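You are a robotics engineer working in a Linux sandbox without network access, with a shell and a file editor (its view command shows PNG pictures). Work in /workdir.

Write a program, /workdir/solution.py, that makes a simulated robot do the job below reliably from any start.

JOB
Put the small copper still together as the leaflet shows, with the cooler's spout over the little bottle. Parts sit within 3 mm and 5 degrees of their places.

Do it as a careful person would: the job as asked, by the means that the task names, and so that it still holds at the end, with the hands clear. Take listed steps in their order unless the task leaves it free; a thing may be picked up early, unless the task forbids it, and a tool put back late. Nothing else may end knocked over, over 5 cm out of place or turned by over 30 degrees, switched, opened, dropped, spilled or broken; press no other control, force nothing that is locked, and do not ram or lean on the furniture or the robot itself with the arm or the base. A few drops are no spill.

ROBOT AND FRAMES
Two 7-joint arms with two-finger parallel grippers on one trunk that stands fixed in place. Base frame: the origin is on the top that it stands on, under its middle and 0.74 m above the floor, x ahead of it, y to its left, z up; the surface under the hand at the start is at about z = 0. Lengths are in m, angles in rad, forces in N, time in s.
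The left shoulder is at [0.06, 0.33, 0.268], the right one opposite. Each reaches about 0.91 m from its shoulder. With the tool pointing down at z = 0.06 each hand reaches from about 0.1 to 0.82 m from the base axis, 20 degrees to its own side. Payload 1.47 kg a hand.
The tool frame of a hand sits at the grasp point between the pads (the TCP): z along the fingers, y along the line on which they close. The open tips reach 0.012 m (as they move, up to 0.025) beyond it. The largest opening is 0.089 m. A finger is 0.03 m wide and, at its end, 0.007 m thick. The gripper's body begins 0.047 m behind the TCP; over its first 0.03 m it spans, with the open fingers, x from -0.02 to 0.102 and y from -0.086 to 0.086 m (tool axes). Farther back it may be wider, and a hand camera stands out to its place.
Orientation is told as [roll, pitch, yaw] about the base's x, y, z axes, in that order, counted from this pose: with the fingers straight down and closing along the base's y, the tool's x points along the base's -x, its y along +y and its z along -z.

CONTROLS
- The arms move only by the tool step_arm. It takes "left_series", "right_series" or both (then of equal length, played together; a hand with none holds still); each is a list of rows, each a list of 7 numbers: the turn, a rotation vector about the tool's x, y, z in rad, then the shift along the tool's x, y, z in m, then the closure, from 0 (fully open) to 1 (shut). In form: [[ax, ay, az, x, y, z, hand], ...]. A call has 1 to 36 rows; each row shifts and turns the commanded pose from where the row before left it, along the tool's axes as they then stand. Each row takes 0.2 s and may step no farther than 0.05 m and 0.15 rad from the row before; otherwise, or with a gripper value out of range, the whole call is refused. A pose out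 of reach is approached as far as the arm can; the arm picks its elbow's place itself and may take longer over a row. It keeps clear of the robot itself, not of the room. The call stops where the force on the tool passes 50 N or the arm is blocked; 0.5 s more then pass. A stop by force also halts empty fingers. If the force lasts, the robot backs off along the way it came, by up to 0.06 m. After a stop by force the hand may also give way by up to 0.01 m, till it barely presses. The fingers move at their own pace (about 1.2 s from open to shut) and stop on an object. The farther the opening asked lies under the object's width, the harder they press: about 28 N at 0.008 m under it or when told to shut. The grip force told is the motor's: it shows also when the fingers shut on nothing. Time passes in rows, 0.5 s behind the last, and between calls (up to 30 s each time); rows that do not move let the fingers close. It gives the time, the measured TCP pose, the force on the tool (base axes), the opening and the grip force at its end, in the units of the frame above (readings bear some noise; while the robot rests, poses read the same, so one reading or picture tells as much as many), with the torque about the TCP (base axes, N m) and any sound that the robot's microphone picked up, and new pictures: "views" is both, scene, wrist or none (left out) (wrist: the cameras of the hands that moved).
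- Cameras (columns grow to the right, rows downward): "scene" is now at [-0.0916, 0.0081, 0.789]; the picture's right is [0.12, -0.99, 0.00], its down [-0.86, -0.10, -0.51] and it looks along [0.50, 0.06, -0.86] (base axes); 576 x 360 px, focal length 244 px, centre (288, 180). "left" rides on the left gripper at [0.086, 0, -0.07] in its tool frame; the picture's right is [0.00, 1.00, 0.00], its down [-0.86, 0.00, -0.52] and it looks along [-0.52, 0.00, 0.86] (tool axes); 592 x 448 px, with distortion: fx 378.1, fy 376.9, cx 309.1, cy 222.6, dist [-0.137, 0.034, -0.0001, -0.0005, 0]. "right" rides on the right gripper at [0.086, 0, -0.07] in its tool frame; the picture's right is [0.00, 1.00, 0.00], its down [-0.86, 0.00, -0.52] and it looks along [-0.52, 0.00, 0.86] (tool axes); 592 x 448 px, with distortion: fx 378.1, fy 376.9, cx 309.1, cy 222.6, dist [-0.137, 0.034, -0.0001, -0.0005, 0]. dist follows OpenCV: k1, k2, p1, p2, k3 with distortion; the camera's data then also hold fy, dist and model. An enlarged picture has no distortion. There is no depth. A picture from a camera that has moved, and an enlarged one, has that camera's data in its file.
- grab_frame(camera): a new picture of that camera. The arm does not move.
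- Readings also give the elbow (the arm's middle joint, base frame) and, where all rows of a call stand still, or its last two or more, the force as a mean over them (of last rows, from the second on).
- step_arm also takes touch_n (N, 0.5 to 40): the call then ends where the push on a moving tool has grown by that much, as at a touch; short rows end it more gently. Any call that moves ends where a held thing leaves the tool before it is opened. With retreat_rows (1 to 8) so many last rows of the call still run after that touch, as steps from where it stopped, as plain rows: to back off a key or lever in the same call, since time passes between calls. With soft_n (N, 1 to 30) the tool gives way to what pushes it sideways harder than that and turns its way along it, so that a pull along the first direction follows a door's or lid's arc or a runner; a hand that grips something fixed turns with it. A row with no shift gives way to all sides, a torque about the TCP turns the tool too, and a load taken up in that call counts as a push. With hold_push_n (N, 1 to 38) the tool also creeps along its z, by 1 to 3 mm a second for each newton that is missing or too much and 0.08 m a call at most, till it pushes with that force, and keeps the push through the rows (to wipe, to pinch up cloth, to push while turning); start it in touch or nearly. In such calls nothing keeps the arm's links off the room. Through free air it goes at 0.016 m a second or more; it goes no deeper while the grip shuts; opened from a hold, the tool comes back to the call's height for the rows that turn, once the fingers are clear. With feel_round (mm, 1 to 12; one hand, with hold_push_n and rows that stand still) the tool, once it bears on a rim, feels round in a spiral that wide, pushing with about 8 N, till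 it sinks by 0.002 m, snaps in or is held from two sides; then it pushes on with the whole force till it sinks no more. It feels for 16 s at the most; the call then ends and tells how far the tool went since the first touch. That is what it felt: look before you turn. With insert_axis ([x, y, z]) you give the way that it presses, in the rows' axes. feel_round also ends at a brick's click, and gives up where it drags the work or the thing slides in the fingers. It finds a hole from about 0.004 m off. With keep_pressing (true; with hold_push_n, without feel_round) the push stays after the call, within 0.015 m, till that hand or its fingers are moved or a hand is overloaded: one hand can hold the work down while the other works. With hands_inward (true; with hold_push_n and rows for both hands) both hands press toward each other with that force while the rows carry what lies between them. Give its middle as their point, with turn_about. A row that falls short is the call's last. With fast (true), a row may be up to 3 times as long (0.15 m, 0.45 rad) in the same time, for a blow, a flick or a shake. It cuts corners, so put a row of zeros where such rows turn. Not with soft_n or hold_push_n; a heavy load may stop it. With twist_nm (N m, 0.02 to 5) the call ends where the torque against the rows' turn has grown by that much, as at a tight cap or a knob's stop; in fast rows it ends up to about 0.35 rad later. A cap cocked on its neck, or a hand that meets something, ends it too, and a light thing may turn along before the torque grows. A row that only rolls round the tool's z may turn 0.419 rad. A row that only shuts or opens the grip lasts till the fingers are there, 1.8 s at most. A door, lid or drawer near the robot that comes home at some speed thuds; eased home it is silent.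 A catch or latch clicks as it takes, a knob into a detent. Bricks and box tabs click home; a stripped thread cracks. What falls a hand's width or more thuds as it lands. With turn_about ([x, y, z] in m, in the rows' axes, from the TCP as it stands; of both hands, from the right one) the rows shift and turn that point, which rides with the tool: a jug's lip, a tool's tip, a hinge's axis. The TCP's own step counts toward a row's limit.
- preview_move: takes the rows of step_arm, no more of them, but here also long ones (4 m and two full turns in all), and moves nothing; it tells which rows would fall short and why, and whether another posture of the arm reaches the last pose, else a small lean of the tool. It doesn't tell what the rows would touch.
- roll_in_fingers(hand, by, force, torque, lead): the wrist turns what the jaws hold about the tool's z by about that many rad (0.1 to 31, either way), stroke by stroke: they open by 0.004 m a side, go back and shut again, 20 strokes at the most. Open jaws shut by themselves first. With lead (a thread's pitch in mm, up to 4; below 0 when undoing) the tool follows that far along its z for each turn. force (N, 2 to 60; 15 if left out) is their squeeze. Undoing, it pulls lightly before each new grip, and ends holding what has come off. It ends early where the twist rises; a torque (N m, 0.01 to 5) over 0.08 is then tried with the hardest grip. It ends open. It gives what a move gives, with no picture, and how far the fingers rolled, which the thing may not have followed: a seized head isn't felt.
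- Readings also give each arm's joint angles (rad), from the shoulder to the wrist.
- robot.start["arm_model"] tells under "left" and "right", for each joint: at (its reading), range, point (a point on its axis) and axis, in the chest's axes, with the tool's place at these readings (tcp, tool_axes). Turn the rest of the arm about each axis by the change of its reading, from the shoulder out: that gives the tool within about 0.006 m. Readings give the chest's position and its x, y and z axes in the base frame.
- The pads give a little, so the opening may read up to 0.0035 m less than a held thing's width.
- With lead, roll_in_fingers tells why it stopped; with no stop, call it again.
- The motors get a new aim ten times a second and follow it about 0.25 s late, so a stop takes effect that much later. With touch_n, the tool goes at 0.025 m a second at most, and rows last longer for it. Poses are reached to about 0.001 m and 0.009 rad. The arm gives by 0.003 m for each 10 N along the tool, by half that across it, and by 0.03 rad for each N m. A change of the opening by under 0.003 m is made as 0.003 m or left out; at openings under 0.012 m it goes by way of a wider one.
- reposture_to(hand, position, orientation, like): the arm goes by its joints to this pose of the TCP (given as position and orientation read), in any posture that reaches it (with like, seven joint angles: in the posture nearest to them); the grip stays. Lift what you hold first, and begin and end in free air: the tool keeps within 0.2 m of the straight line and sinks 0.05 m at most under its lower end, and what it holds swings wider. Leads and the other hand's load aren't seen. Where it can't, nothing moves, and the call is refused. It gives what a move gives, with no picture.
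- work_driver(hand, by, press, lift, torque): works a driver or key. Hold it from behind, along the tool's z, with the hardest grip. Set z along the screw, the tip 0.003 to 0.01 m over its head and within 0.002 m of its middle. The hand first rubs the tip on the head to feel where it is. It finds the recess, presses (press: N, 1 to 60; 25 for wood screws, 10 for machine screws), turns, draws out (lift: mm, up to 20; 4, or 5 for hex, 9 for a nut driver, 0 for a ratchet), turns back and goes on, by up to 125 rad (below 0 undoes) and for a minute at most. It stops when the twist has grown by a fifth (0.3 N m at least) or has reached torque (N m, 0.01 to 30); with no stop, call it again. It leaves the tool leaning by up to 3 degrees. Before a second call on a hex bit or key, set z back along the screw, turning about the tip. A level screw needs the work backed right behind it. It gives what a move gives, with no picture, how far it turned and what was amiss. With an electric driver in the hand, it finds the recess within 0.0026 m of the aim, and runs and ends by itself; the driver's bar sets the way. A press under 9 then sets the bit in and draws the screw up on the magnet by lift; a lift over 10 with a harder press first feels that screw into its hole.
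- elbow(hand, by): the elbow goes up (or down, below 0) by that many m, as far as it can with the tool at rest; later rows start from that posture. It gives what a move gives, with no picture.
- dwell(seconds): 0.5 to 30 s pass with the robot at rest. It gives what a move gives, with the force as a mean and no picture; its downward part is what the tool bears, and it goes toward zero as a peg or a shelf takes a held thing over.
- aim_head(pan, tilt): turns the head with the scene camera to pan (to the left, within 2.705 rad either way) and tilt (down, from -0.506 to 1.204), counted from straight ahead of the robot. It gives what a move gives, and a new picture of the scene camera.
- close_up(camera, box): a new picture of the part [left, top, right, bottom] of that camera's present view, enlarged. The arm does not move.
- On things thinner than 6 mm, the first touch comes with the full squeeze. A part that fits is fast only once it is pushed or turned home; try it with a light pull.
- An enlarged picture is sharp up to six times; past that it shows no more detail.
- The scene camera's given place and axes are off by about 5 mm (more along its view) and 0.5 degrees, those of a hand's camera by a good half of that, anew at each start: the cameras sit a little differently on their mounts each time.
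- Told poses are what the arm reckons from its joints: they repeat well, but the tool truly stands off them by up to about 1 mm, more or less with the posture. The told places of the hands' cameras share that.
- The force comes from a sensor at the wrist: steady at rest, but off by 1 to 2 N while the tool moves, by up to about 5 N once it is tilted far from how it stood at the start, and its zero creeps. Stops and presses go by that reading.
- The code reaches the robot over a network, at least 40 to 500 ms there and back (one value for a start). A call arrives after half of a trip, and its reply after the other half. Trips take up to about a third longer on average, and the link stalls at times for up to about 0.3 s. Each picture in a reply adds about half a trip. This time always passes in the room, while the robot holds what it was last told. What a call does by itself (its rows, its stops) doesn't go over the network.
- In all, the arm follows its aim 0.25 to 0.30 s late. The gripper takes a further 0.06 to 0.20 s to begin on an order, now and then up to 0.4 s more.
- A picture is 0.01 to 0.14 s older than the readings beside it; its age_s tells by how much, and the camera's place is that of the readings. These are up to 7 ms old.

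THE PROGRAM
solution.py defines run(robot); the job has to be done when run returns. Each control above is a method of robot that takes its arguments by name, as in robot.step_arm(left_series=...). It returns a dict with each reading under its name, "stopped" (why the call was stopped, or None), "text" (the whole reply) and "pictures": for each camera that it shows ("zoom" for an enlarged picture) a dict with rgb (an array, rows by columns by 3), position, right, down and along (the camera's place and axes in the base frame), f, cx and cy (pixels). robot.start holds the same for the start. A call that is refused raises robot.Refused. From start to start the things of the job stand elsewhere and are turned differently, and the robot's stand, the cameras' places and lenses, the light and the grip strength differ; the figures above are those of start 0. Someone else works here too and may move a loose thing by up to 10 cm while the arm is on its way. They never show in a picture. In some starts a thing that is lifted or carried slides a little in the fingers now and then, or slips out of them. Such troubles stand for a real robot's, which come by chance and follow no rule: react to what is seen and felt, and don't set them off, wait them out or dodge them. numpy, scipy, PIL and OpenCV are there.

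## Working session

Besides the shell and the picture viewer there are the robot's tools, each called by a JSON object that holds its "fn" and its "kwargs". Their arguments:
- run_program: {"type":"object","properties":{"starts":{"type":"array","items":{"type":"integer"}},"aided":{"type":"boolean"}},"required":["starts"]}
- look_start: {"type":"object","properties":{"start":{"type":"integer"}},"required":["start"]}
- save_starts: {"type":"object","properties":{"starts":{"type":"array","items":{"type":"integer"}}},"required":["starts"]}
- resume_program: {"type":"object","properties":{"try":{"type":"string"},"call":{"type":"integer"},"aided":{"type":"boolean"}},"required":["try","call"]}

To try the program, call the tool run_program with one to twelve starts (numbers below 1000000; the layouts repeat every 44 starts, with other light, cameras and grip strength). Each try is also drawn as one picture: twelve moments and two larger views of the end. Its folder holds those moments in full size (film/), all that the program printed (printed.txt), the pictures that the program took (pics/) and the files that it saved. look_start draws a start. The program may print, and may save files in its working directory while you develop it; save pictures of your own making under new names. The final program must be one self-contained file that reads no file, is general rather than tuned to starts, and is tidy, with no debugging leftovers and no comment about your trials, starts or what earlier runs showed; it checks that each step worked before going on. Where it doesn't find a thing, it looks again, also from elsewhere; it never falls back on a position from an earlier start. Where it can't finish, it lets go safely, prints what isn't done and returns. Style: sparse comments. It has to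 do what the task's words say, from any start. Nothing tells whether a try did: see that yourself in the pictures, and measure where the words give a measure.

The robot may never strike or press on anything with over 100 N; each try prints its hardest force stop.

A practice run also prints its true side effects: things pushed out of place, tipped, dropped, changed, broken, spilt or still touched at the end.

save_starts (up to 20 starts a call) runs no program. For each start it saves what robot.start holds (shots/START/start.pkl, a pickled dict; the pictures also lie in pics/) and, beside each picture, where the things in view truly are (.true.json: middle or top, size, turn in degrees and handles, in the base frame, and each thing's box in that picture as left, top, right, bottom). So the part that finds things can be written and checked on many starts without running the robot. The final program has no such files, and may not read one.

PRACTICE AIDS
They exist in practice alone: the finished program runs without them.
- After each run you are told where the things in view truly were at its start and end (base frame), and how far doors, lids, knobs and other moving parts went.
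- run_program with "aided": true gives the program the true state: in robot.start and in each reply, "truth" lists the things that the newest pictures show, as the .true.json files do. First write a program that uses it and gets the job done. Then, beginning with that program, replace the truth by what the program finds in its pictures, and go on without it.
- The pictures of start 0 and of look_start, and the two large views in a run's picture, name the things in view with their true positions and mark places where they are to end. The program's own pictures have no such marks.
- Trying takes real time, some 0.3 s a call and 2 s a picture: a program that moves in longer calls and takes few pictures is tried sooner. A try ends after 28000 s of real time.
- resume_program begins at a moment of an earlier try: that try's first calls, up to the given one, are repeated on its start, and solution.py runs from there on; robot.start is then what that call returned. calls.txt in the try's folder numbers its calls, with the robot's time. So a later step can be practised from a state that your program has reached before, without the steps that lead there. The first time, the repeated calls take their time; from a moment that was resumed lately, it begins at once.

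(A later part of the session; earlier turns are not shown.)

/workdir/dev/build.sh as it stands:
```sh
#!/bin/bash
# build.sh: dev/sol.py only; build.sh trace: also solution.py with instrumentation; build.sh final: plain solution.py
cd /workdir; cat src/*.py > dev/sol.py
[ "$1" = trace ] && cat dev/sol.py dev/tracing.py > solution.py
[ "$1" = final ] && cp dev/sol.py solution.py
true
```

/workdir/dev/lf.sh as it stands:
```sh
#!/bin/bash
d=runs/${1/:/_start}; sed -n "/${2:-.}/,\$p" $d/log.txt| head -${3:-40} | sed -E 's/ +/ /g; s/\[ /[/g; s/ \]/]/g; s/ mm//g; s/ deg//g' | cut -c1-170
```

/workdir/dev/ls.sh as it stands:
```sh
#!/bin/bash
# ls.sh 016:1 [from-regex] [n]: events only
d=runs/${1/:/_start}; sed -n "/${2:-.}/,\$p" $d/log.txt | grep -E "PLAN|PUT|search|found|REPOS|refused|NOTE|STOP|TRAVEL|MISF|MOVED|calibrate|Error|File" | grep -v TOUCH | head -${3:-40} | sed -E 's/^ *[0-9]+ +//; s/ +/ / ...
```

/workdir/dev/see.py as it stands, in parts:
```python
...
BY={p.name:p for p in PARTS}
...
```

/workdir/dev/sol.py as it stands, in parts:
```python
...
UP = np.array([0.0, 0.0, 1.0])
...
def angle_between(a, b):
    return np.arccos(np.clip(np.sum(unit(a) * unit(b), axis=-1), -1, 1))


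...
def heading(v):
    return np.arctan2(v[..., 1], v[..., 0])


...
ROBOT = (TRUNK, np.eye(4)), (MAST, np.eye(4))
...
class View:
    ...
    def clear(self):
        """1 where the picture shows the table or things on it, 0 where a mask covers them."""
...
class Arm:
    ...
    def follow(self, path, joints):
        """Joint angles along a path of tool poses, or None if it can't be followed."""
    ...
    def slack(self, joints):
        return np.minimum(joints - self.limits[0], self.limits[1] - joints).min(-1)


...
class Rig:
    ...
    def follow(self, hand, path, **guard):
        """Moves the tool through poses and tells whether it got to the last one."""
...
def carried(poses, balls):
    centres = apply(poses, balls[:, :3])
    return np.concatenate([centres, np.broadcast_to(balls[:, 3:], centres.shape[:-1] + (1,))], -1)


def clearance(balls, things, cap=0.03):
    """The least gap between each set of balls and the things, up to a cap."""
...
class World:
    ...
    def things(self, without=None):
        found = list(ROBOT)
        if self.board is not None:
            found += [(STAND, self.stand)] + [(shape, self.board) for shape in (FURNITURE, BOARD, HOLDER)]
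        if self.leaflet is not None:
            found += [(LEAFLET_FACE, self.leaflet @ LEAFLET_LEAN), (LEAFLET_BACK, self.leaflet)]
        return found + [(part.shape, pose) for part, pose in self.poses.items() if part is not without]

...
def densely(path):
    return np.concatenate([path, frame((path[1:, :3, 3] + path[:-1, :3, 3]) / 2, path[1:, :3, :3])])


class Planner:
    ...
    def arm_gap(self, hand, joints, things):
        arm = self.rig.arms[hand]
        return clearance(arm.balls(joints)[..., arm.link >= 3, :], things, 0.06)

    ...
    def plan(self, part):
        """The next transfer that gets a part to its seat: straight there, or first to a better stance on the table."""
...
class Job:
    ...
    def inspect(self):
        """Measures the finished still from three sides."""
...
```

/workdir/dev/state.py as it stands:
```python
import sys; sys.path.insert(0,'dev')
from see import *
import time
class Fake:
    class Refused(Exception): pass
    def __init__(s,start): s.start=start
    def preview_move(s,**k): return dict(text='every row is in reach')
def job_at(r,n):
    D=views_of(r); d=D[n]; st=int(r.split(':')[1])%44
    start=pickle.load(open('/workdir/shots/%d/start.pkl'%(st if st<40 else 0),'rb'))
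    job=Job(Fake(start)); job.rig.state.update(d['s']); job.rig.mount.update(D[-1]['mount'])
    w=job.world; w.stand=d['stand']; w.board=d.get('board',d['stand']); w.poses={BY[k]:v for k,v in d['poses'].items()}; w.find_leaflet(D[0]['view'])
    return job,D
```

```bash
cd /workdir && chmod +x dev/*.sh; for s in 0 8 34; do echo "== $s"; dev/ls.sh 016:$s . 60; done
```

```text
== 0
22 calibrate True 9 (355.1 14.6 -0.0) tilt 0.0 to 0 [-0.6 -0.2 0.] [0. 0. -0.] left [-3.1 0.7 -5.1] [-0.1 0.1 0.2] right [-2.4 -1. 3.5] [-0.2 0.1 -0.]
22 search ['bottle', 'drum', 'boiler', 'column', 'cooler', 'head', 'burner'] 
22 found bottle (229.6 -258.3 15.0) tilt 90.4 to 178 score 0.95 |err [-0.4 -1.2 0.9] tilt 90 yaw 87.0
22 found drum (232.2 340.9 10.6) tilt 19.3 to -180 score 1.14 |err [0.1 -1.2 1.6] tilt 20 yaw 36.0
22 found boiler (492.2 156.1 12.7) tilt 28.4 to -1 score 0.78 |err [0.1 -0.2 1.5] tilt 29 yaw -85.0
22 found column (477.1 55.5 12.0) tilt 0.0 to -10 score 0.88 |err [0.1 -0.5 0.] tilt 0 yaw 112.0
22 found cooler (330.0 -300.7 12.0) tilt 0.0 to -88 score 0.75 |err [0.7 -0.9 0.1] tilt 0 yaw -90.0
22 found head (328.1 -201.8 12.0) tilt 0.0 to -76 score 0.91 |err [0.1 -0.8 0.] tilt 0 yaw 138.0
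22 found burner (506.2 311.9 19.1) tilt 91.0 to 2 score 0.78 |err [-0.1 -2.4 1.7] tilt 90 yaw 97.0
22 PLAN burner 60s l w35 c2.1 pick (513 311 39) lean 14 to -165 cam 1 place (413 434 37) lean 14 to 105 cam -89 STAGING burner
39 PUT burner True misfit 116.85 [54.3 367.2 0.8] [61.8 79.2 -75.9]
40 PLAN burner 21s l w35 c5.5 pick (415 408 31) lean 61 to -90 cam 98 place (441 431 33) lean 30 to 105 cam 105 STAGING burner
57 PUT burner True misfit 118.08 [85.5 343.3 -18.] [-0. 0. -90.2]
58 PLAN burner 4s l w10 c1.8 pick (445 418 52) cam 15 place (360 74 70) cam 15
75 PUT burner True misfit 0.30 [0.6 -0.7 0.] [0. -0. -90.2]
76 preview refused right (221 334 87) lean 24 to -92 cam -48
76 preview refused right (221 334 87) lean 24 to -92 cam -48
76 preview refused right (221 334 87) lean 24 to -92 cam -48
76 PLAN drum 18s l w58 c3.4 pick (230 342 54) lean 26 to 7 cam 4 place (366 85 66) lean 45 to 60 cam 60
93 PUT drum True misfit 0.31 [-0.4 0.8 0.] [-0. 0. -164.7]
94 PLAN boiler 4s l w53 c2.0 pick (529 154 90) lean 9 to -93 cam -165 place (356 72 156) lean 30 to -150 cam -150
111 PUT boiler True misfit 0.15 [0.3 0.4 0.] [0. -0. 15.]
112 PLAN column 5s l w53 c1.0 pick (477 55 60) cam -51 place (360 74 190) cam -45
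129 PUT column True misfit 0.12 [-0.3 0.1 0.] [0. -0. 0.1]
130 PLAN head 8s l w18 c1.9 pick (325 -196 93) lean 15 to 118 cam -62 place (356 80 263) lean 15 to 120 cam -60
158 search ['head'] 
158 found head (353.5 -144.6 12.0) tilt 0.0 to -73 score 0.84 |err [0.5 -0.6 -0.] tilt 0 yaw 144.0
158 PLAN head 12s l w18 c2.1 pick (353 -145 94) cam -147 place (360 74 265) cam -150
175 PUT head True misfit 0.15 [0.4 -0. 0.] [-0. -0. 0.2]
176 PLAN bottle 38s l w28 c3.1 pick (208 -253 35) lean 13 to 89 cam -2 place (438 327 46) lean 13 to 44 cam -47 STAGING bottle
193 PUT bottle True misfit 133.54 [130.9 362. 2.7] [-35.8 -85.2 -38.3]
194 PLAN bottle 9s l w28 c4.8 pick (424 334 47) lean 15 to 139 cam 132 place (284 437 37) lean 75 to 120 cam -60 STAGING bottle
212 PUT bottle True misfit 158.35 [-24.1 473.8 -24.] [-0. -0. 120.3]
213 PLAN bottle 30s l w16 c2.7 pick (295 418 73) cam 15 place (319 -56 97) cam 15
230 PUT bottle True misfit 0.35 [-0.6 -0.8 0.] [-0. 0. 120.3]
231 PLAN cooler 9s r w54 c1.4 pick (330 -301 73) cam -179 place (377 -56 183) cam -180
248 PUT cooler True misfit 0.39 [1. 0.6 0.] [0. -0. 0.1]
249 PLAN pipe 4s r w18 c1.2 pick (440 -236 112) cam -90 place (368 9 303) cam -82
266 PUT pipe True misfit 0.15 [0.1 0.4 0.] [0. 0. 0.3]
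274 MISFITS 0.30 0.31 0.34 0.11 0.27 0.30 0.25 0.14
== 8
22 calibrate True 9 (304.5 64.9 -0.1) tilt 0.0 to 0 [-0.4 -0. 0.] [0. 0. -0.] left [-0.3 0.9 -4.7] [-0.3 0. -0.1] right [0.5 -0.6 -3.8] [0.1 0.1 -0.1]
22 search ['bottle', 'drum', 'boiler', 'column', 'cooler', 'head', 'burner'] 
22 found bottle (167.4 -177.5 0.0) tilt 0.0 to -167 score 0.80 |err [-0.6 -0.5 0.] tilt 0 yaw -109.0
22 found drum (159.0 376.1 0.0) tilt 0.0 to -178 score 0.95 |err [-1. 0.1 -0.4] tilt 0 yaw 84.0
22 found boiler (353.4 283.3 12.0) tilt 0.0 to 53 score 0.90 |err [-0.6 0.3 -0.2] tilt 0 yaw 100.0
22 found column (326.5 384.9 12.0) tilt 0.0 to 88 score 0.84 |err [-0.5 0.9 -0.] tilt 0 yaw -115.0
22 found cooler (279.6 -250.6 12.0) tilt 0.0 to 108 score 0.85 |err [0.3 -0.6 0.1] tilt 0 yaw -90.0
22 found head (430.8 101.8 12.0) tilt 0.0 to -86 score 0.86 |err [-0.2 -0.2 0.] tilt 0 yaw -121.0
22 found burner (250.5 -105.6 12.0) tilt 0.0 to 157 score 0.81 |err [-0.5 -0.6 -0.3] tilt 0 yaw -169.0
22 PLAN burner 45s l w10 c2.2 pick (250 -106 64) cam 2 place (309 125 70) cam 0
39 PUT burner True misfit 0.31 [0.9 -0. 0.] [-0. 0. -0.2]
40 PLAN drum 6s l w58 c3.2 pick (163 378 47) lean 30 to 25 cam 25 place (313 127 71) lean 30 to 30 cam 30
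57 PUT drum True misfit 0.12 [-0.2 0.3 0.] [0. -0. 0.2]
58 PLAN boiler 3s l w53 c1.4 pick (353 283 95) cam 1 place (309 125 153) cam 0
75 PUT boiler True misfit 0.22 [0.5 0.4 0.] [-0. 0. -0.3]
76 PLAN column 7s l w53 c1.5 pick (332 387 58) lean 15 to 26 cam 26 place (314 128 188) lean 15 to 30 cam 30
84 STOP step_arm stopped in row 2 (left hand): the held thing left the tool
84 TRAVEL FAILED left (314 128 218) lean 15 to 30 cam 30 [-0.2 -0.3 -0. 2.6 0. 1.1 0.2]
89 PUT column False misfit inf lost
108 search ['column'] 
108 found column (323.9 382.2 12.0) tilt 0.0 to 90 score 0.94 |err [-0.1 0.2 0.] tilt 0 yaw -113.0
108 PLAN column 15s l w53 c2.1 pick (328 387 58) lean 15 to 51 cam -129 place (314 128 188) lean 15 to 30 cam -150
125 PUT column True misfit 0.22 [0.1 -0.7 0.] [-0. 0. -15.4]
126 PLAN head 3s l w18 c1.0 pick (431 102 95) cam -133 place (309 125 265) cam -135
143 PUT head True misfit 0.24 [0.2 -0.7 0.] [0. 0. 0.]
144 PLAN bottle 8s l w16 c1.6 pick (167 -177 73) cam 177 place (268 -5 97) cam -180
161 PUT bottle True misfit 1.61 [-1.3 0.4 4.5] [0.1 -0.5 -0.1]
162 PLAN bottle 7s l w16 c1.4 pick (266 -5 101) cam 180 place (268 -5 97) cam -180
179 PUT bottle True misfit 0.36 [0.9 -0.6 0.] [-0. 0. -0.]
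180 PLAN cooler 8s l w54 c1.6 pick (280 -245 71) lean 15 to 90 cam -90 place (327 0 181) lean 15 to 90 cam -90
197 PUT cooler True misfit 0.30 [-0.3 0.7 0.] [0. -0. -0.6]
198 PLAN pipe 4s r w18 c1.3 pick (389 -185 112) cam 90 place (318 60 303) cam 98
215 PUT pipe True misfit 0.35 [0.8 0.7 0.] [0. 0. 0.4]
223 MISFITS 0.31 0.12 0.24 0.32 0.25 0.44 0.31 0.49
== 34
22 calibrate True 9 (354.9 14.9 -0.1) tilt 0.0 to 0 [-0.5 -0.1 0.] [0. 0. -0.1] left [-1.3 -0.6 1.5] [-0.2 -0.1 0.3] right [-0. 0.4 -8.] [-0.3 0.1 -0.
22 search ['bottle', 'drum', 'boiler', 'column', 'cooler', 'head', 'burner'] 
22 found bottle (222.9 -209.0 15.3) tilt 92.4 to -179 score 0.96 |err [-0.1 0.3 0.] tilt 90 yaw 90.0
22 found drum (254.3 349.7 12.0) tilt 0.0 to -132 score 1.14 |err [0.3 0.7 -0.4] tilt 0 yaw 119.0
22 found boiler (477.6 212.3 12.0) tilt 0.0 to 33 score 0.89 |err [0.6 0.3 -0.2] tilt 0 yaw 67.0
22 found column (477.0 334.6 12.0) tilt 0.0 to 59 score 0.92 |err [1. 0.6 0.] tilt 0 yaw -72.0
22 found cooler (215.3 5.2 27.0) tilt 91.3 to 175 score 0.78 |err [0. 1.3 -0.3] tilt 90 yaw -95.0
22 found head (322.4 -287.6 12.0) tilt 0.0 to -176 score 0.95 |err [-0.6 -0.6 -0.] tilt 0 yaw -178.0
22 found burner (335.8 235.2 12.0) tilt 0.0 to 82 score 0.87 |err [-0.2 0.2 -0.3] tilt 0 yaw -163.0
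22 PLAN burner 35s l w10 c2.4 pick (336 235 64) cam 1 place (360 75 70) cam -0
39 PUT burner True misfit 0.18 [0.3 0.4 0.] [0. 0. -14.5]
40 PLAN drum 16s l w58 c2.2 pick (260 350 61) lean 15 to 3 cam 3 place (363 79 72) lean 15 to 45 cam 45
57 PUT drum True misfit 0.11 [-0.3 -0.1 0.] [0. 0. -29.7]
58 PLAN boiler 3s l w53 c0.9 pick (478 212 95) cam 66 place (360 75 153) cam 60
75 PUT boiler True misfit 0.16 [0.4 0.3 0.] [0. 0. -0.4]
76 PLAN column 4s l w53 c0.8 pick (477 335 60) cam -46 place (360 75 190) cam -45
93 PUT column True misfit 0.18 [-0.5 -0.3 0.] [-0. 0. 0.]
94 PLAN head 10s r w18 c2.1 pick (328 -290 93) lean 15 to -22 cam 158 place (358 69 263) lean 15 to -105 cam 75
111 PUT head True misfit 0.03 [-0.1 0. 0.] [0. -0. -75.3]
112 PLAN bottle 67s l w28 c2.2 pick (200 -208 35) lean 4 to 128 cam 1 place (436 326 47) lean 4 to 83 cam -44 STAGING bottle
129 PUT bottle True misfit 133.77 [132.7 363.9 1.4] [-25.3 -89.8 -43.1]
130 PLAN bottle 11s l w28 c4.9 pick (425 335 45) lean 16 to 126 cam 137 place (285 437 37) lean 75 to 120 cam -60 STAGING bottle
148 PUT bottle True misfit 158.33 [-22.8 473.8 -23.9] [-0. -0. 104.9]
167 search ['bottle'] 
167 found bottle (296.6 421.1 0.0) tilt 0.0 to 94 score 0.76 |err [0.6 2.1 -0.] tilt 0 yaw -179.0
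167 PLAN bottle 19s l w16 c2.6 pick (297 421 73) cam 168 place (319 -55 97) cam 180
186 PUT bottle True misfit inf lost
205 search ['bottle'] 
205 found bottle (319.0 -56.1 23.9) tilt 0.0 to 60 score 0.66 |err [0. -0.1 -0.1] tilt 0 yaw -166.0
205 PLAN cooler 10s r w54 c4.9 pick (163 8 39) lean 18 to -160 cam -7 place (377 -69 174) lean 75 to -90 cam -90
222 PUT cooler True misfit 0.47 [-0.9 -1.2 0.] [-0. 0. -0.4]
223 PLAN pipe 5s r w18 c1.2 pick (439 -235 112) cam -90 place (368 10 303) cam -82
240 PUT pipe True misfit 0.18 [-0.1 0.5 0.] [-0. -0. 0.5]
248 MISFITS 0.18 0.11 0.15 0.03 0.24 0.40 0.27 0.28
```

```bash
cd /workdir && for s in 1 2; do echo "== $s"; dev/ls.sh 016:$s . 70 | awk '!s[$0]++'; done
```

```text
== 1
22 calibrate True 9 (354.9 -35.1 -0.0) tilt 0.0 to 0 [-0.5 -0.2 0.] [0. 0. 0.] left [-1.4 -0.9 1.6] [-0. -0.2 0.3] right [-0.2 1.3 -1.8] [-0.1 -0.1 0.
22 search ['bottle', 'drum', 'boiler', 'column', 'cooler', 'head', 'burner'] 
22 found bottle (230.1 -294.8 14.8) tilt 91.8 to 179 score 1.13 |err [0.1 -0.4 -0.1] tilt 90 yaw 88.0
22 found drum (270.1 266.3 12.0) tilt 0.0 to 156 score 1.17 |err [0.1 0.3 -0.4] tilt 0 yaw -84.0
22 found boiler (477.6 76.9 12.0) tilt 0.0 to 160 score 0.88 |err [0.6 -0.1 -0.2] tilt 0 yaw 91.0
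22 found column (480.8 260.1 12.0) tilt 0.0 to -155 score 0.86 |err [0.8 0.1 0.] tilt 0 yaw 145.0
22 found cooler (334.5 -319.6 12.0) tilt 0.0 to -135 score 0.83 |err [-0.8 0.1 0.1] tilt 0 yaw 40.0
22 found head (182.9 -220.0 40.5) tilt 115.7 to 159 score 0.85 |err [-0.2 0.2 0.4] tilt 115 yaw 64.0
22 found burner (266.7 168.1 12.0) tilt 0.0 to 160 score 0.83 |err [-0.3 0.1 -0.3] tilt 0 yaw 146.0
22 PLAN burner 41s r w10 c2.2 pick (267 168 64) cam 175 place (360 25 70) cam 180
39 PUT burner True misfit 1.62 [-1.8 0.4 4.2] [0.2 -1.4 0.1]
40 PLAN burner 4s l w10 c1.8 pick (356 25 75) lean 1 to -173 cam -180 place (360 25 70) cam 180
48 STOP step_arm stopped in row 1 (left hand): the held thing left the tool
48 TRAVEL FAILED left (360 25 105) cam 180 [-0.1 0.1 0.9 2.4 -0.1 0.7 -2.3]
53 PUT burner False misfit inf lost
72 search ['burner'] 
72 found burner (359.2 31.7 21.7) tilt 13.1 to -88 score 0.91 |err [-0.6 -0.2 0.9] tilt 12 yaw 154.0
72 PLAN burner 10s r w10 c2.6 pick (360 20 73) lean 13 to -88 cam 87 place (360 25 70) cam 90
89 PUT burner True misfit 0.21 [0.6 0.3 0.] [-0. 0. 15.]
90 PLAN drum 9s r w58 c1.7 pick (269 262 57) lean 15 to -106 cam 74 place (358 20 69) lean 15 to -105 cam 75
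107 PUT drum True misfit 0.20 [-0.3 -0.5 0.] [-0. 0. 14.9]
108 PLAN boiler 3s l w53 c1.1 pick (478 77 95) cam -151 place (360 25 153) cam -150
116 STOP step_arm stopped in row 5 (left hand): the held thing left the tool
116 TRAVEL FAILED left (360 25 183) cam -150 [-0.5 0.1 1.2 2.1 -0.1 1. -1.9]
123 PUT boiler False misfit inf lost
142 search ['boiler'] 
142 found boiler (475.5 77.6 12.0) tilt 0.0 to -10 score 0.88 |err [0.5 -0.4 -0.2] tilt 0 yaw 93.0
142 PLAN boiler 10s l w53 c1.5 pick (476 78 95) cam 62 place (360 25 153) cam 60
159 PUT boiler True misfit 0.45 [1. -0.9 0.] [0. 0. -0.1]
160 PLAN column 4s l w53 c0.9 pick (481 260 60) cam -49 place (360 25 190) cam -45
177 PUT column True misfit 0.17 [0.5 0.1 0.] [-0. 0. 0.4]
178 preview refused left (169 -209 76) lean 24 to 91 cam 153
178 preview refused left (169 -209 76) lean 24 to 91 cam -27
178 PLAN head 92s None
197 search ['head'] 
197 found head (182.8 -220.1 40.0) tilt 115.7 to 159 score 0.81 |err [-0.2 0.1 -0.] tilt 115 yaw 64.0
197 preview refused left (361 277 120) lean 31 to 7 cam -83
197 PLAN head 115s None
216 search ['head'] 
216 found head (182.8 -219.9 40.0) tilt 115.8 to 159 score 0.81 |err [-0.2 0.3 -0.1] tilt 115 yaw 64.0
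== 2
22 calibrate True 9 (305.3 14.7 -0.0) tilt 0.0 to 0 [-0.3 0. 0.] [0. 0. 0.] left [-2.6 2.3 1.4] [-0.2 -0.1 0.] right [1.5 -0.4 -1.] [-0.1 -0.2 -0.3] s
22 search ['bottle', 'drum', 'boiler', 'column', 'cooler', 'head', 'burner'] 
22 found bottle (142.0 -208.6 0.0) tilt 0.0 to 140 score 0.67 |err [0. -0.6 0.] tilt 0 yaw 72.0
22 found drum (208.9 379.0 8.5) tilt 17.8 to 108 score 1.16 |err [0.4 0.1 0.8] tilt 18 yaw -160.0
22 found boiler (446.6 203.5 11.5) tilt 23.8 to -1 score 0.87 |err [0.4 -0.6 1.8] tilt 24 yaw 177.0
22 found column (255.3 189.5 12.0) tilt 0.0 to -83 score 0.98 |err [0.3 0.5 0.] tilt 0 yaw 9.0
22 found cooler (280.1 -300.6 12.0) tilt 0.0 to -93 score 0.84 |err [0.9 -0.7 0.1] tilt 0 yaw -90.0
22 found head (136.2 8.9 39.3) tilt 115.2 to -178 score 1.02 |err [-0.2 -0.5 -0.5] tilt 114 yaw 86.0
22 found burner (300.3 281.1 12.0) tilt 0.0 to -120 score 0.82 |err [0.3 0.1 -0.3] tilt 0 yaw -62.0
22 PLAN burner 40s l w10 c2.6 pick (300 281 64) cam 14 place (310 75 70) cam 15
39 PUT burner True misfit 0.21 [-0.3 -0.6 0.] [0. -0. -0.]
40 PLAN drum 8s l w58 c2.4 pick (209 395 55) lean 24 to 69 cam 19 place (315 77 73) lean 15 to 30 cam 30
57 PUT drum True misfit 0.49 [-0.2 1.5 0.] [-0. 0. 14.6]
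58 PLAN boiler 4s l w53 c1.5 pick (475 203 90) lean 9 to -12 cam -174 place (305 72 153) lean 15 to -150 cam -150
75 PUT boiler True misfit 0.04 [0.1 0.1 0.] [0. 0. 30.]
76 PLAN column 10s r w53 c1.4 pick (255 190 60) cam -14 place (310 75 190) cam -15
93 PUT column True misfit 0.23 [-0.3 0.6 0.] [0. -0. -0.1]
94 preview refused left (303 421 116) lean 5 to 166 cam -177
94 preview refused left (303 331 123) lean 5 to 166 cam -177
94 PLAN head 90s None
113 search ['head'] 
113 found head (136.1 8.9 39.0) tilt 115.3 to -178 score 1.01 |err [-0.3 -0.5 -0.9] tilt 114 yaw 86.0
113 preview refused left (304 324 123) lean 6 to -139 cam -180
113 PLAN head 100s None
132 search ['head'] 
132 found head (136.1 9.0 38.9) tilt 115.2 to -178 score 1.00 |err [-0.3 -0.4 -0.8] tilt 114 yaw 86.0
```

```bash
cd /workdir && dev/lf.sh 016:38 "PLAN bottle" 45
```

```text
 728 112 PLAN bottle 62s r w28 c5.2 pick (175 -264 35) lean 28 to 1 cam 2 place (305 315 48) lean 28 to -134 cam -133 STAGING bottle
 731 113 grip r 48 ->48.0 F [-0.3 0.3 0.3]
 737 114 go r 20 (210 -263 101) lean 28 to 1 cam 2 off [-0.1 0.2 0.1] [-0. 0.1 0.1] F [0.1 -0.3 0.] w48.0 
 739 115 refine #34 bottle sup 0.60 0.77 (184.4 -263.5 14.0) tilt 91.1 to -180 moved [-0.5 -0.4 -0.2] [0. 0.5 -0.9] |err [-1.6 -0.7 -0.5] tilt 90 yaw 90.0
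 742 116 go r 1 (206 -264 92) lean 29 to -0 cam 1 off [-0. -0.1 -0.4] [0.1 -0.3 -0.2] F [-0.1 0. 0.] w48.0 
 747 117 go r 2 {'touch_n': 5} (174 -264 35) lean 29 to -0 cam 1 off [-0.1 -0.4 1.3] [-0. 0.2 -0.1] F [-0.1 -0.3 -0.1] w48.0 
 749 118 grip r 0 ->28.0 F [-0.2 -0.6 0.1]
 751 119 go r 1 (174 -264 67) lean 29 to -0 cam 1 off [-0.2 0.5 -0.8] [0. -0.1 -0.] F [-0.1 -0.4 -0.5] w28.0 
 778 121 go r 50 (305 315 78) lean 28 to -134 cam -133 off [1.2 0.4 -0.6] [0.1 -0.3 -0.3] F [-1.2 1.1 0.] w28.0 
 781 122 gauge #35 bottle sup 0.56 in tool [-1.1 0.8 -3.8] [0. -1.7 0.1] |err [2.3 3.9 16.] tilt 129 yaw -43.0
 784 123 go r 1 (307 316 74) lean 27 to -134 cam -133 off [-0.3 -0.6 0.2] [0.3 0.3 0.2] F [-0.7 0.6 0.3] w28.0 
 787 124 STOP step_arm stopped in row 1 (right hand): TOUCH
 787 124 go r 1 {'touch_n': 5} (307 316 63) lean 27 to -134 cam -133 off [-0.6 0. 8.6] [0.2 0.1 0.3] F [-1.1 1.6 0.5] w28.0 SHORT
 787 124 lower 27.6 [-0.6 0. 27.6] [0.2 0.1 0.3] F [-1.1 1.6 0.5]
 791 125 go r 1 (307 316 74) lean 27 to -134 cam -133 off [0.1 -0.6 -0.2] [-0.2 0.1 -0.2] F [-1.2 0.9 0.1] w28.0 
 793 126 gauge #36 bottle sup 0.60 in tool [-3.6 -0.2 3.5] [-0.2 12. -0.4] |err [4.9 6.8 7.8] tilt 131 yaw -43.0
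 796 127 go r 2 (301 310 76) lean 39 to -134 cam -134 off [0.9 0.1 0.7] [0.1 0.1 -0.] F [-1.1 0.8 0.1] w28.0 
 799 128 go r 1 {'touch_n': 5} (301 310 65) lean 39 to -134 cam -134 off [-0.2 0.2 -0.8] [-0.1 -0.3 0.1] F [-1.1 1.4 0.1] w28.0 
 803 129 STOP step_arm stopped in row 5 (right hand): TOUCH
 803 129 go r 33 {'touch_n': 4} (301 310 16) lean 39 to -134 cam -134 off [0.4 0.9 47.] [0.3 -0.1 0.1] F [-0.8 1.5 0.7] w28.0 SHORT
 803 129 lower 17.0 [0.4 0.9 17.] [0.3 -0.1 0.1] F [-0.8 1.5 0.7]
 807 130 go r 1 (301 310 76) lean 39 to -134 cam -134 off [-0.1 -1.1 -0.5] [-0.3 0.5 -0.] F [-0.9 1. -0.3] w28.0 
 809 131 gauge #37 bottle sup 0.55 in tool [-0.5 -0. -1.4] [-0. -0.5 -0.] |err [3.5 5.1 10.8] tilt 119 yaw -43.0
 812 132 go r 1 (301 310 75) lean 38 to -135 cam -134 off [-0.5 0.1 0.3] [0.1 -0.2 0.1] F [-0.6 0.9 0.1] w28.0 
 816 133 go r 1 {'touch_n': 5} (301 310 64) lean 38 to -135 cam -134 off [0.5 -0.1 0.3] [0. 0.2 0.] F [-1.2 1.3 0.1] w28.0 
 820 134 STOP step_arm stopped in row 4 (right hand): TOUCH
 820 134 go r 33 {'touch_n': 4} (301 310 15) lean 38 to -135 cam -134 off [0.5 0.8 49.2] [0. 0.2 0.] F [-0.9 1.2 1.3] w28.0 SHORT
 820 134 lower 19.2 [0.5 0.8 19.2] [0. 0.2 0.] F [-0.9 1.2 1.3]
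 823 135 go r 1 (301 310 75) lean 38 to -135 cam -134 off [-0.6 -0.9 -0.5] [0. -0.4 -0.] F [-0.9 1.2 0.2] w28.0 
 852 137 go r 51 (181 -263 62) lean 39 to -0 cam 0 off [-0.8 -1.2 0.7] [-0.1 0.1 0.] F [0. -0.6 -0.3] w28.0 
 854 138 gauge #38 bottle sup 0.45 in tool [1.2 0.4 0.2] [-0.7 -0.1 -0.8] |err [-5.6 -1.9 10.4] tilt 119 yaw 91.0
 861 139 STOP step_arm stopped in row 10 (right hand): TOUCH
 861 139 go r 42 {'touch_n': 4} (180 -264 0) lean 39 to -0 cam 0 off [0.4 0.5 51.2] [0. 0. 0.] F [0. -0.8 -0.2] w28.0 SHORT
 864 140 grip r 48 ->47.6 F [0.1 -0.8 -0.1]
 869 141 go r 2 {'touch_n': 12} (228 -264 110) lean 39 to -0 cam 0 off [-0.4 0.1 0.3] [0. 0. 0.] F [0.1 -0.6 -0.2] w47.6 
 879 143 go r 21 (280 -550 400) lean 0 to -180 cam 94 off [-0.3 0.2 0.4] [0.2 -0.2 0.1] F [-0.1 0.3 0.3] w47.6 
 880 144 refine #39 bottle sup 0.15 0.21 (185.9 -265.4 28.4) tilt 93.1 to 179 moved [1.1 -0.8 -3.9] [0.1 -2.3 -2.1] |err [-4.1 -2.1 12.7] tilt 90 yaw 91.0
 880 144 PUT bottle False misfit inf lost
 888 146 go l 14 (300 221 419) lean 14 to 90 cam -90 off [-0.3 -0.5 -0.] [-0. -0.3 -0.2] F [0.5 0.5 0.] w38.4 
 896 148 go l 16 (396 5 361) lean 14 to 172 cam -8 off [0.5 0.6 0.2] [-0.4 0.1 0.] F [0.8 0.2 0.1] w38.4 
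 906 150 go l 16 (330 -52 361) lean 14 to 90 cam -90 off [0.6 0.1 -0.4] [0.3 0.2 0.4] F [0.6 0.7 -0.1] w38.4 
 914 152 go l 17 (263 15 361) lean 14 to -0 cam 180 off [0.7 0.7 -0.3] [-0.2 0. -0.1] F [0. 0.8 0.1] w38.4 
 923 154 go l 19 (280 550 400) lean 0 to -180 cam -94 off [0. -0.5 1.9] [0.4 -0.1 0.1] F [0.4 0.3 0.1] w38.4 
 930 155 go r 14 (300 -211 419) lean 14 to -90 cam 90 off [0.2 0.3 -0.7] [-0.1 -0. 0.2] F [-1. 0.5 0.2] w47.6 
 938 157 go r 16 (396 24 361) lean 14 to -172 cam 8 off [-0. 0.3 -0.1] [0.3 0. 0.1] F [-0.2 0.6 0.1] w47.6 
```

```bash
cd /workdir && grep -E "PLAN bottle|gauge.*bottle|lower|PUT bottle" runs/016_start38/log.txt | sed -n '/PLAN bottle/,$p' | sed -E 's/ +/ /g; s/\[ /[/g; s/ \]/]/g; s/ mm//g; s/ deg//g' | cut -c1-150; python3 dev/see.py 016:38 34 35 36 38
```

```text
 728 112 PLAN bottle 62s r w28 c5.2 pick (175 -264 35) lean 28 to 1 cam 2 place (305 315 48) lean 28 to -134 cam -133 STAGING bottle
 781 122 gauge #35 bottle sup 0.56 in tool [-1.1 0.8 -3.8] [0. -1.7 0.1] |err [2.3 3.9 16.] tilt 129 yaw -43.0
 787 124 lower 27.6 [-0.6 0. 27.6] [0.2 0.1 0.3] F [-1.1 1.6 0.5]
 793 126 gauge #36 bottle sup 0.60 in tool [-3.6 -0.2 3.5] [-0.2 12. -0.4] |err [4.9 6.8 7.8] tilt 131 yaw -43.0
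 803 129 lower 17.0 [0.4 0.9 17.] [0.3 -0.1 0.1] F [-0.8 1.5 0.7]
 809 131 gauge #37 bottle sup 0.55 in tool [-0.5 -0. -1.4] [-0. -0.5 -0.] |err [3.5 5.1 10.8] tilt 119 yaw -43.0
 820 134 lower 19.2 [0.5 0.8 19.2] [0. 0.2 0.] F [-0.9 1.2 1.3]
 854 138 gauge #38 bottle sup 0.45 in tool [1.2 0.4 0.2] [-0.7 -0.1 -0.8] |err [-5.6 -1.9 10.4] tilt 119 yaw 91.0
 880 144 PUT bottle False misfit inf lost
1048 163 PLAN bottle 82s r w28 c6.8 pick (171 -265 36) lean 29 to -3 cam 3 place (310 322 48) lean 29 to -138 cam -132 STAGING bottle
1099 173 gauge #51 bottle sup 0.66 in tool [-5.6 0.3 -9.1] [-0. 7.1 -0.1] |err [0.8 2.9 11.4] tilt 127 yaw -51.0
1129 176 gauge #52 bottle sup 0.63 in tool [2.2 -0.3 -2.2] [-0.1 -0.9 -0.2] |err [0.9 -0.8 12.7] tilt 121 yaw 84.0
1153 182 PUT bottle False misfit inf lost
1307 201 PLAN bottle 74s r w28 c7.8 pick (176 -264 41) lean 25 to -0 cam -1 place (309 320 54) lean 25 to -135 cam -136 STAGING bottle
1358 211 gauge #65 bottle sup 0.47 in tool [-1.9 -0.3 -4.] [-0. 0.6 -0.] |err [1.5 2.7 7.3] tilt 135 yaw -45.0
1369 214 lower 16.3 [0.9 0.7 16.3] [0.1 0.1 0.] F [-1.4 0.9 1.]
1374 216 gauge #66 bottle sup 0.48 in tool [-0.1 0.6 -0.2] [0.1 0.1 0.1] |err [1.8 2.1 7.7] tilt 134 yaw -45.0
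1385 219 lower 16.4 [0.1 0.3 16.4] [0. 0. -0.1] F [-1.4 0.2 0.8]
1390 221 gauge #67 bottle sup 0.48 in tool [0.2 0.1 -0.1] [0. 0. 0.] |err [1.2 1.7 7.1] tilt 134 yaw -45.0
1400 224 lower 16.3 [0. 0.8 16.3] [0.1 -0.1 0.2] F [-1.5 1. 0.8]
1436 228 gauge #68 bottle sup 0.40 in tool [-1.9 -0.1 5.6] [-0. -0.9 -0.] |err [-9.5 0.1 -5.3] tilt 63 yaw 82.0
1447 231 lower 15.3 [0.6 0.4 15.3] [-0.1 0.3 0.] F [-0.6 -0.7 0.3]
1452 233 gauge #69 bottle sup 0.40 in tool [-0.1 -0.3 0.5] [-0. -0. -0.] |err [-10.5 0.1 -6.] tilt 64 yaw 83.0
1462 236 lower 14.7 [0.2 0.2 14.7] [-0.2 0.1 0.] F [-0.8 -0.5 0.4]
1467 238 gauge #70 bottle sup 0.41 in tool [-0.3 0.4 0.4] [0. -0. 0.] |err [-9.8 0.6 -5.1] tilt 64 yaw 82.0
1478 241 lower 14.7 [0.4 -0.3 14.7] [-0.2 -0.2 0.] F [-0.6 -0.8 0.4]
1511 248 PUT bottle False misfit inf lost
1657 267 PLAN bottle 58s r w28 c6.6 pick (180 -256 37) lean 41 to 9 cam 171 place (307 314 49) lean 41 to -126 cam 36 STAGING bottle
1700 276 gauge #83 bottle sup 0.58 in tool [-1.3 0.3 -0.7] [-0.4 0. 0.2] |err [-0.9 -0.4 -0.1] tilt 109 yaw -49.0
1713 279 lower 0.8 [-0.3 1. 0.8] [0.2 -0.1 -0.1] F [-1.1 1.8 1.]
1737 284 PUT bottle True misfit inf lost
1847 303 PLAN bottle 16s l w28 c4.4 pick (314 331 47) lean 31 to 31 cam 46 place (458 438 32) lean 60 to 120 cam -60 STAGING bottle
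1903 312 gauge #96 bottle sup 0.54 in tool [0.7 0.4 -1.6] [-0.1 0.2 -0.2] |err [-0.4 0.1 1.] tilt 0 yaw -167.0
1919 315 lower 2.0 [0.5 0.7 2.] [0.3 -0.3 0.3] F [1.1 -0.1 0.2]
1943 320 PUT bottle True misfit 172.03 [201.8 474.4 -24.] [-0. 0. 120.3]
1951 321 PLAN bottle 6s l w16 c1.5 pick (470 419 73) lean 0 to 178 cam -120 place (268 -55 97) lean 0 to -180 cam -180
1995 330 gauge #101 bottle sup 0.71 in tool [0.4 0.2 -1.7] [1.2 0.2 0.] |err [-0.3 0.8 0.] tilt 1 yaw 134.0
2013 333 lower 0.5 [0.2 -0.5 0.5] [-0.3 -0. -0.] F [0.6 0.4 0.4]
2037 338 PUT bottle True misfit 1.94 [-2.8 -0.6 5.] [0. -0.1 60.]
```

View /tmp/a.png

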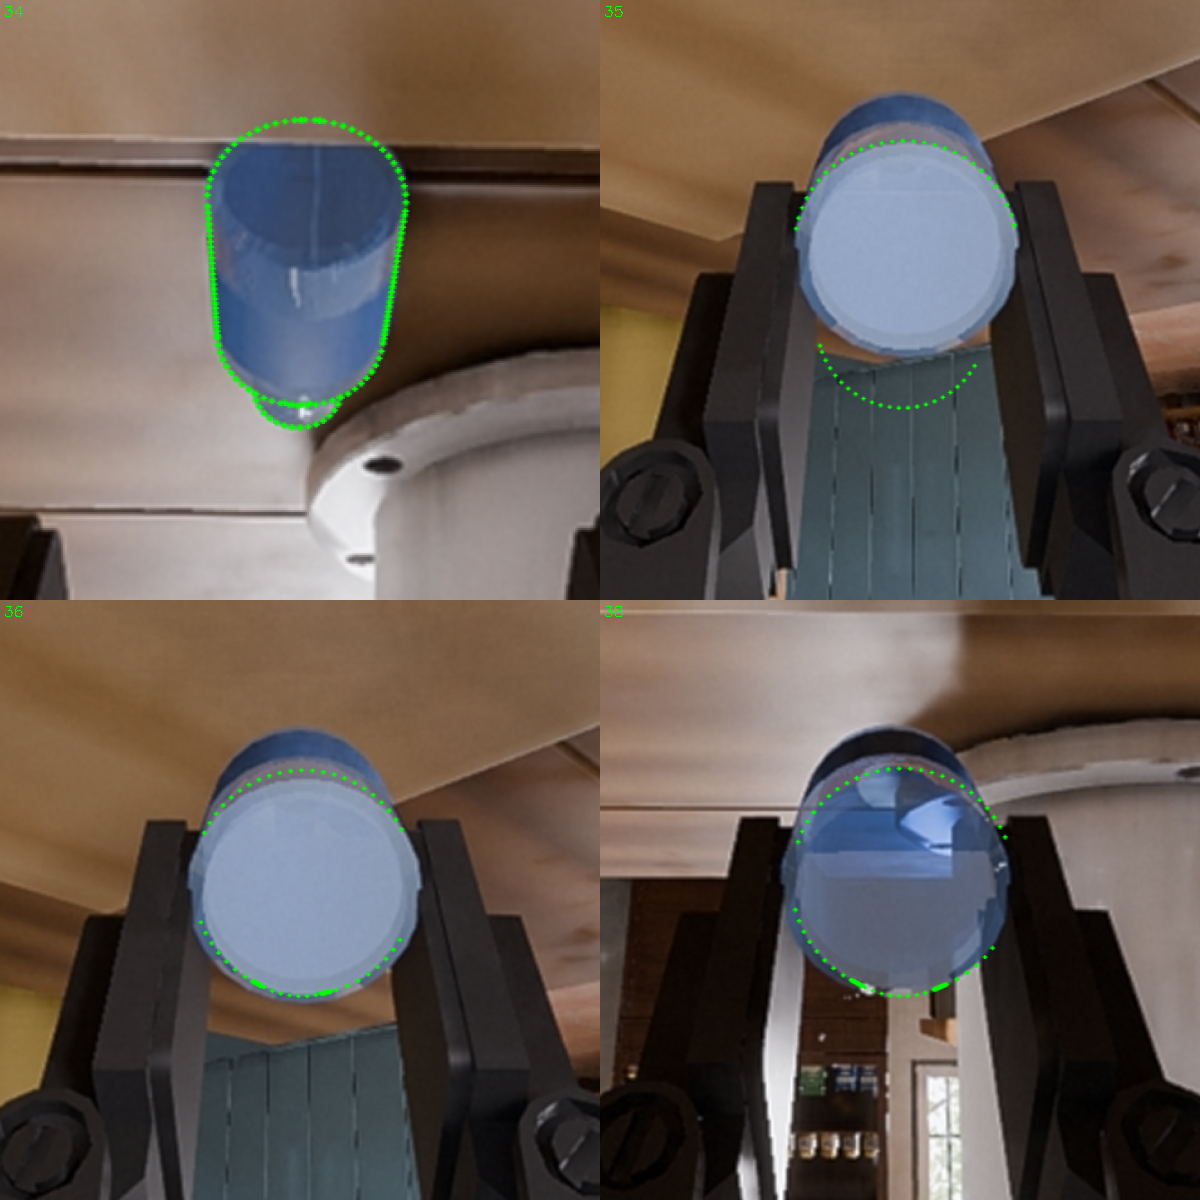

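```bash
cd /workdir && grep -n "PLAN head" -B4 runs/016_start2/log.txt | grep -E "#|PLAN" | head -4 | cut -c1-100; grep -n "PLAN head" -B12 runs/016_start1/log.txt | grep -E "#|PLAN" | head -3 | cut -c1-100
cat > dev/plan4.py <<'EOF'
import sys; sys.path.insert(0,'dev')
from state import *
def _t(T): return '(%.0f %.0f %.0f) lean %.0f to %.0f cam %.0f'%(*T[:3,3]*1e3,np.degrees(angle_between(T[:3,2],-UP)),np.degrees(heading(-T[:3,2])),np.degrees(heading(T[:3,0])))
job,D=job_at(sys.argv[1],int(sys.argv[2])); part=BY[sys.argv[3]]; P=job.planner
o=Planner.rehearse; t0=time.time()
def reh(s,tr):
    r=o(s,tr); pick=s.world.poses[tr.part]@tr.grasp
    print('%3.0f'%(time.time()-t0),tr.hand[0],'w%.0f c%.1f'%(tr.width*1e3,tr.cost),_t(pick),'->',_t(tr.goal@tr.grasp),'OK' if r[1] is None else 'PICK' if np.allclose(r[1],pick) else 'PLACE',flush=True); return r
Planner.rehearse=reh
oc=Planner.choose
def ch(s,part,goals,*a,**k):
    print('%3.0f'%(time.time()-t0),'choose',len(goals)); return oc(s,part,goals,*a,**k)
Planner.choose=ch
r=P.plan(part); print(bool(r),time.time()-t0)
EOF
```

```text
114: 656  94 PLAN head 90s None
129: 845 113 PLAN head 100s None
190- 857 177   refine #55 column sup 0.49 0.39 (360.1 24.9 142.0) tilt 0.0 to 90 moved [-0.5  0.4 -1
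199: 951 178 PLAN head 92s None
216:1133 197 PLAN head 115s None
```

```bash
cd /workdir && grep "refine #" runs/016_start2/log.txt | tail -1 | cut -c1-60; bash dev/build.sh; (python3 dev/plan4.py 016:1 57 head > /tmp/p1.txt &  python3 dev/plan4.py 016:2 32 head > /tmp/p2.txt; wait); cat /tmp/p1.txt /tmp/p2.txt
```

```text
 564  93   refine #26 column sup 0.50 0.46 (309.7 75.2 142.0
  0 choose 1
  1 choose 6
  2 choose 1
  3 r w58 c8.6 (159 -209 42) lean 41 to 147 cam 161 -> (363 12 206) lean 75 to -75 cam 105 PICK
  4 r w58 c9.3 (163 -211 39) lean 41 to 147 cam -19 -> (353 21 202) lean 75 to -150 cam -150 PICK
 14 choose 10
 16 l w58 c2.0 (169 -213 41) lean 8 to 35 cam -25 -> (423 264 53) lean 8 to -10 cam -70 PICK
 17 l w58 c2.0 (169 -213 41) lean 8 to 35 cam 155 -> (423 264 53) lean 8 to -10 cam 110 PICK
 21 l w58 c2.7 (169 -209 46) lean 24 to 91 cam 153 -> (426 266 57) lean 24 to 46 cam 108 PLACE
 22 l w58 c2.7 (169 -209 46) lean 24 to 91 cam -27 -> (426 266 57) lean 24 to 46 cam -72 PLACE
 24 l w58 c2.8 (169 -209 46) lean 24 to 91 cam 153 -> (308 262 57) lean 24 to 1 cam 63 PLACE
 25 l w58 c2.8 (169 -209 46) lean 24 to 91 cam 153 -> (401 268 57) lean 24 to -44 cam 18 PLACE
 27 l w58 c2.8 (169 -209 46) lean 24 to 91 cam 153 -> (397 281 57) lean 24 to -89 cam -27 PLACE
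 29 l w58 c2.8 (169 -209 46) lean 24 to 91 cam -27 -> (308 262 57) lean 24 to 1 cam -117 PLACE
 30 l w58 c2.8 (169 -209 46) lean 24 to 91 cam 153 -> (413 262 57) lean 24 to 1 cam 63 PLACE
 32 l w58 c2.8 (169 -209 46) lean 24 to 91 cam -27 -> (413 262 57) lean 24 to 1 cam -117 PLACE
 34 l w58 c2.8 (169 -209 46) lean 24 to 91 cam -27 -> (401 268 57) lean 24 to -44 cam -162 PLACE
 36 l w58 c2.9 (169 -209 46) lean 24 to 91 cam 153 -> (321 266 57) lean 24 to 46 cam 108 PLACE
False 36.04804992675781Traceback (most recent call last):
  File "/workdir/dev/plan4.py", line 14, in <module>
    r=P.plan(part); print(bool(r),time.time()-t0)
  File "/workdir/dev/sol.py", line 1486, in plan
    blocker, seat = self.world.in_the_way(part), self.world.seat(part)[None]
                    ~~~~~~~~~~~~~~~~~~~~~^^^^^^
  File "/workdir/dev/sol.py", line 1091, in in_the_way
    swept = carried(np.concatenate([shifted(pose, rises) for pose in (self.poses[part], self.seat(part))]),
                                                                      ~~~~~~~~~~^^^^^^
KeyError: <sol.Part object at 0x7f7525786b10>
```

```bash
cd /workdir && cat >> dev/plan4.py <<'EOF'
EOF
python3 - <<'EOF'
import re
s=open('/workdir/dev/plan4.py').read()
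s=s.replace("r=P.plan(part)","""if '-v' in sys.argv:
    import inspect,textwrap,sol
    src=textwrap.dedent(inspect.getsource(Planner.routes))
    src=src.replace("            if clearance(carried(densely(path)","            WHY.append('c' if clearance(carried(densely(path), balls), things).min() < margin else (lambda t: 'k' if t is None else 'j%d'%(1+np.argmin(np.minimum(t[3:]-arm.limits[0],arm.limits[1]-t[3:]).min(0))) if arm.slack(t[3:]).min()<0 else 'a' if self.arm_gap(hand, t[3:], self.world.things(part)[len(ROBOT):]).min() <= 0.005 else 'OK')(arm.follow(path,joints)))\\n            if clearance(carried(densely(path)")
    sol.WHY=[]; exec(src,sol.__dict__); Planner.routes=sol.routes; o2=Planner.rehearse
    def reh2(s,tr):
        sol.WHY.clear(); r=o2(s,tr); print('     ',' '.join(sol.WHY)); return r
    Planner.rehearse=reh2
r=P.plan(part)""")
open('/workdir/dev/plan4.py','w').write(s)
EOF
(python3 dev/plan4.py 016:1 57 head -v > /tmp/p1.txt &  python3 dev/plan4.py 016:2 28 head -v > /tmp/p2.txt; wait); head -16 /tmp/p1.txt; echo; head -40 /tmp/p2.txt
```

```text
  0 choose 1
  2 choose 6
  3 choose 1
  6 r w58 c8.6 (159 -209 42) lean 41 to 147 cam 161 -> (363 12 206) lean 75 to -75 cam 105 PICK
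      c c c c c c c c c c c c c c c c c c c c c c c c c c c c c c c c c c c c c c c c c c
  8 r w58 c9.3 (163 -211 39) lean 41 to 147 cam -19 -> (353 21 202) lean 75 to -150 cam -150 PICK
      c c c c c c c c c c c c c c c c c c c c c c c c c c c c c c c c c c c c c c c c c c
 23 choose 10
 27 l w58 c2.0 (169 -213 41) lean 8 to 35 cam -25 -> (423 264 53) lean 8 to -10 cam -70 PICK
      c c c c c c c c c c c c c c c c c c c c c c c c c c c c c c c c c c c c c c c c c c
 30 l w58 c2.0 (169 -213 41) lean 8 to 35 cam 155 -> (423 264 53) lean 8 to -10 cam 110 PICK
      c c c c c c c c c c c c c c c c c c c c c c c c c c c c c c c c c c c c c c c c c c
 37 l w58 c2.7 (169 -209 46) lean 24 to 91 cam 153 -> (426 266 57) lean 24 to 46 cam 108 PLACE
      OK c c c c c c c c c c c c c c c c c c c c c c c c c c c c c c c c c c c c c c c c c c
 41 l w58 c2.7 (169 -209 46) lean 24 to 91 cam -27 -> (426 266 57) lean 24 to 46 cam -72 PLACE
      OK c c c c c c c c c c c c c c c c c c c c c c c c c c c c c c c c c c c c c c c c c c

  0 choose 1
  1 choose 6
  2 choose 1
 17 choose 8
 21 l w58 c2.1 (114 5 41) lean 15 to -66 cam 11 -> (323 341 53) lean 15 to 24 cam 101 PLACE
      OK c c c c c c c c c c c c c c c c c c c c c c c c c c c c c c c c c c c c c c c c c c
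 26 l w58 c2.3 (121 8 40) lean 5 to -14 cam 3 -> (321 402 40) lean 5 to -104 cam -87 PLACE
      OK c j7 c c j7 c c c c c c c c c c c c c c c c c c c c c c c c c c c c c c c c c c c c c
 29 l w58 c2.3 (121 8 40) lean 5 to -14 cam 3 -> (321 312 52) lean 5 to -104 cam -87 PLACE
      OK c c c c c c c c c c c c c c c c c c c c c c c c c c c c c c c c c c c c c c c c c c
 29 l w58 c2.6 (114 8 41) lean 5 to -14 cam 3 -> (309 420 42) lean 5 to 166 cam -177 OK
      OK k OK
True 29.086748838424683
```

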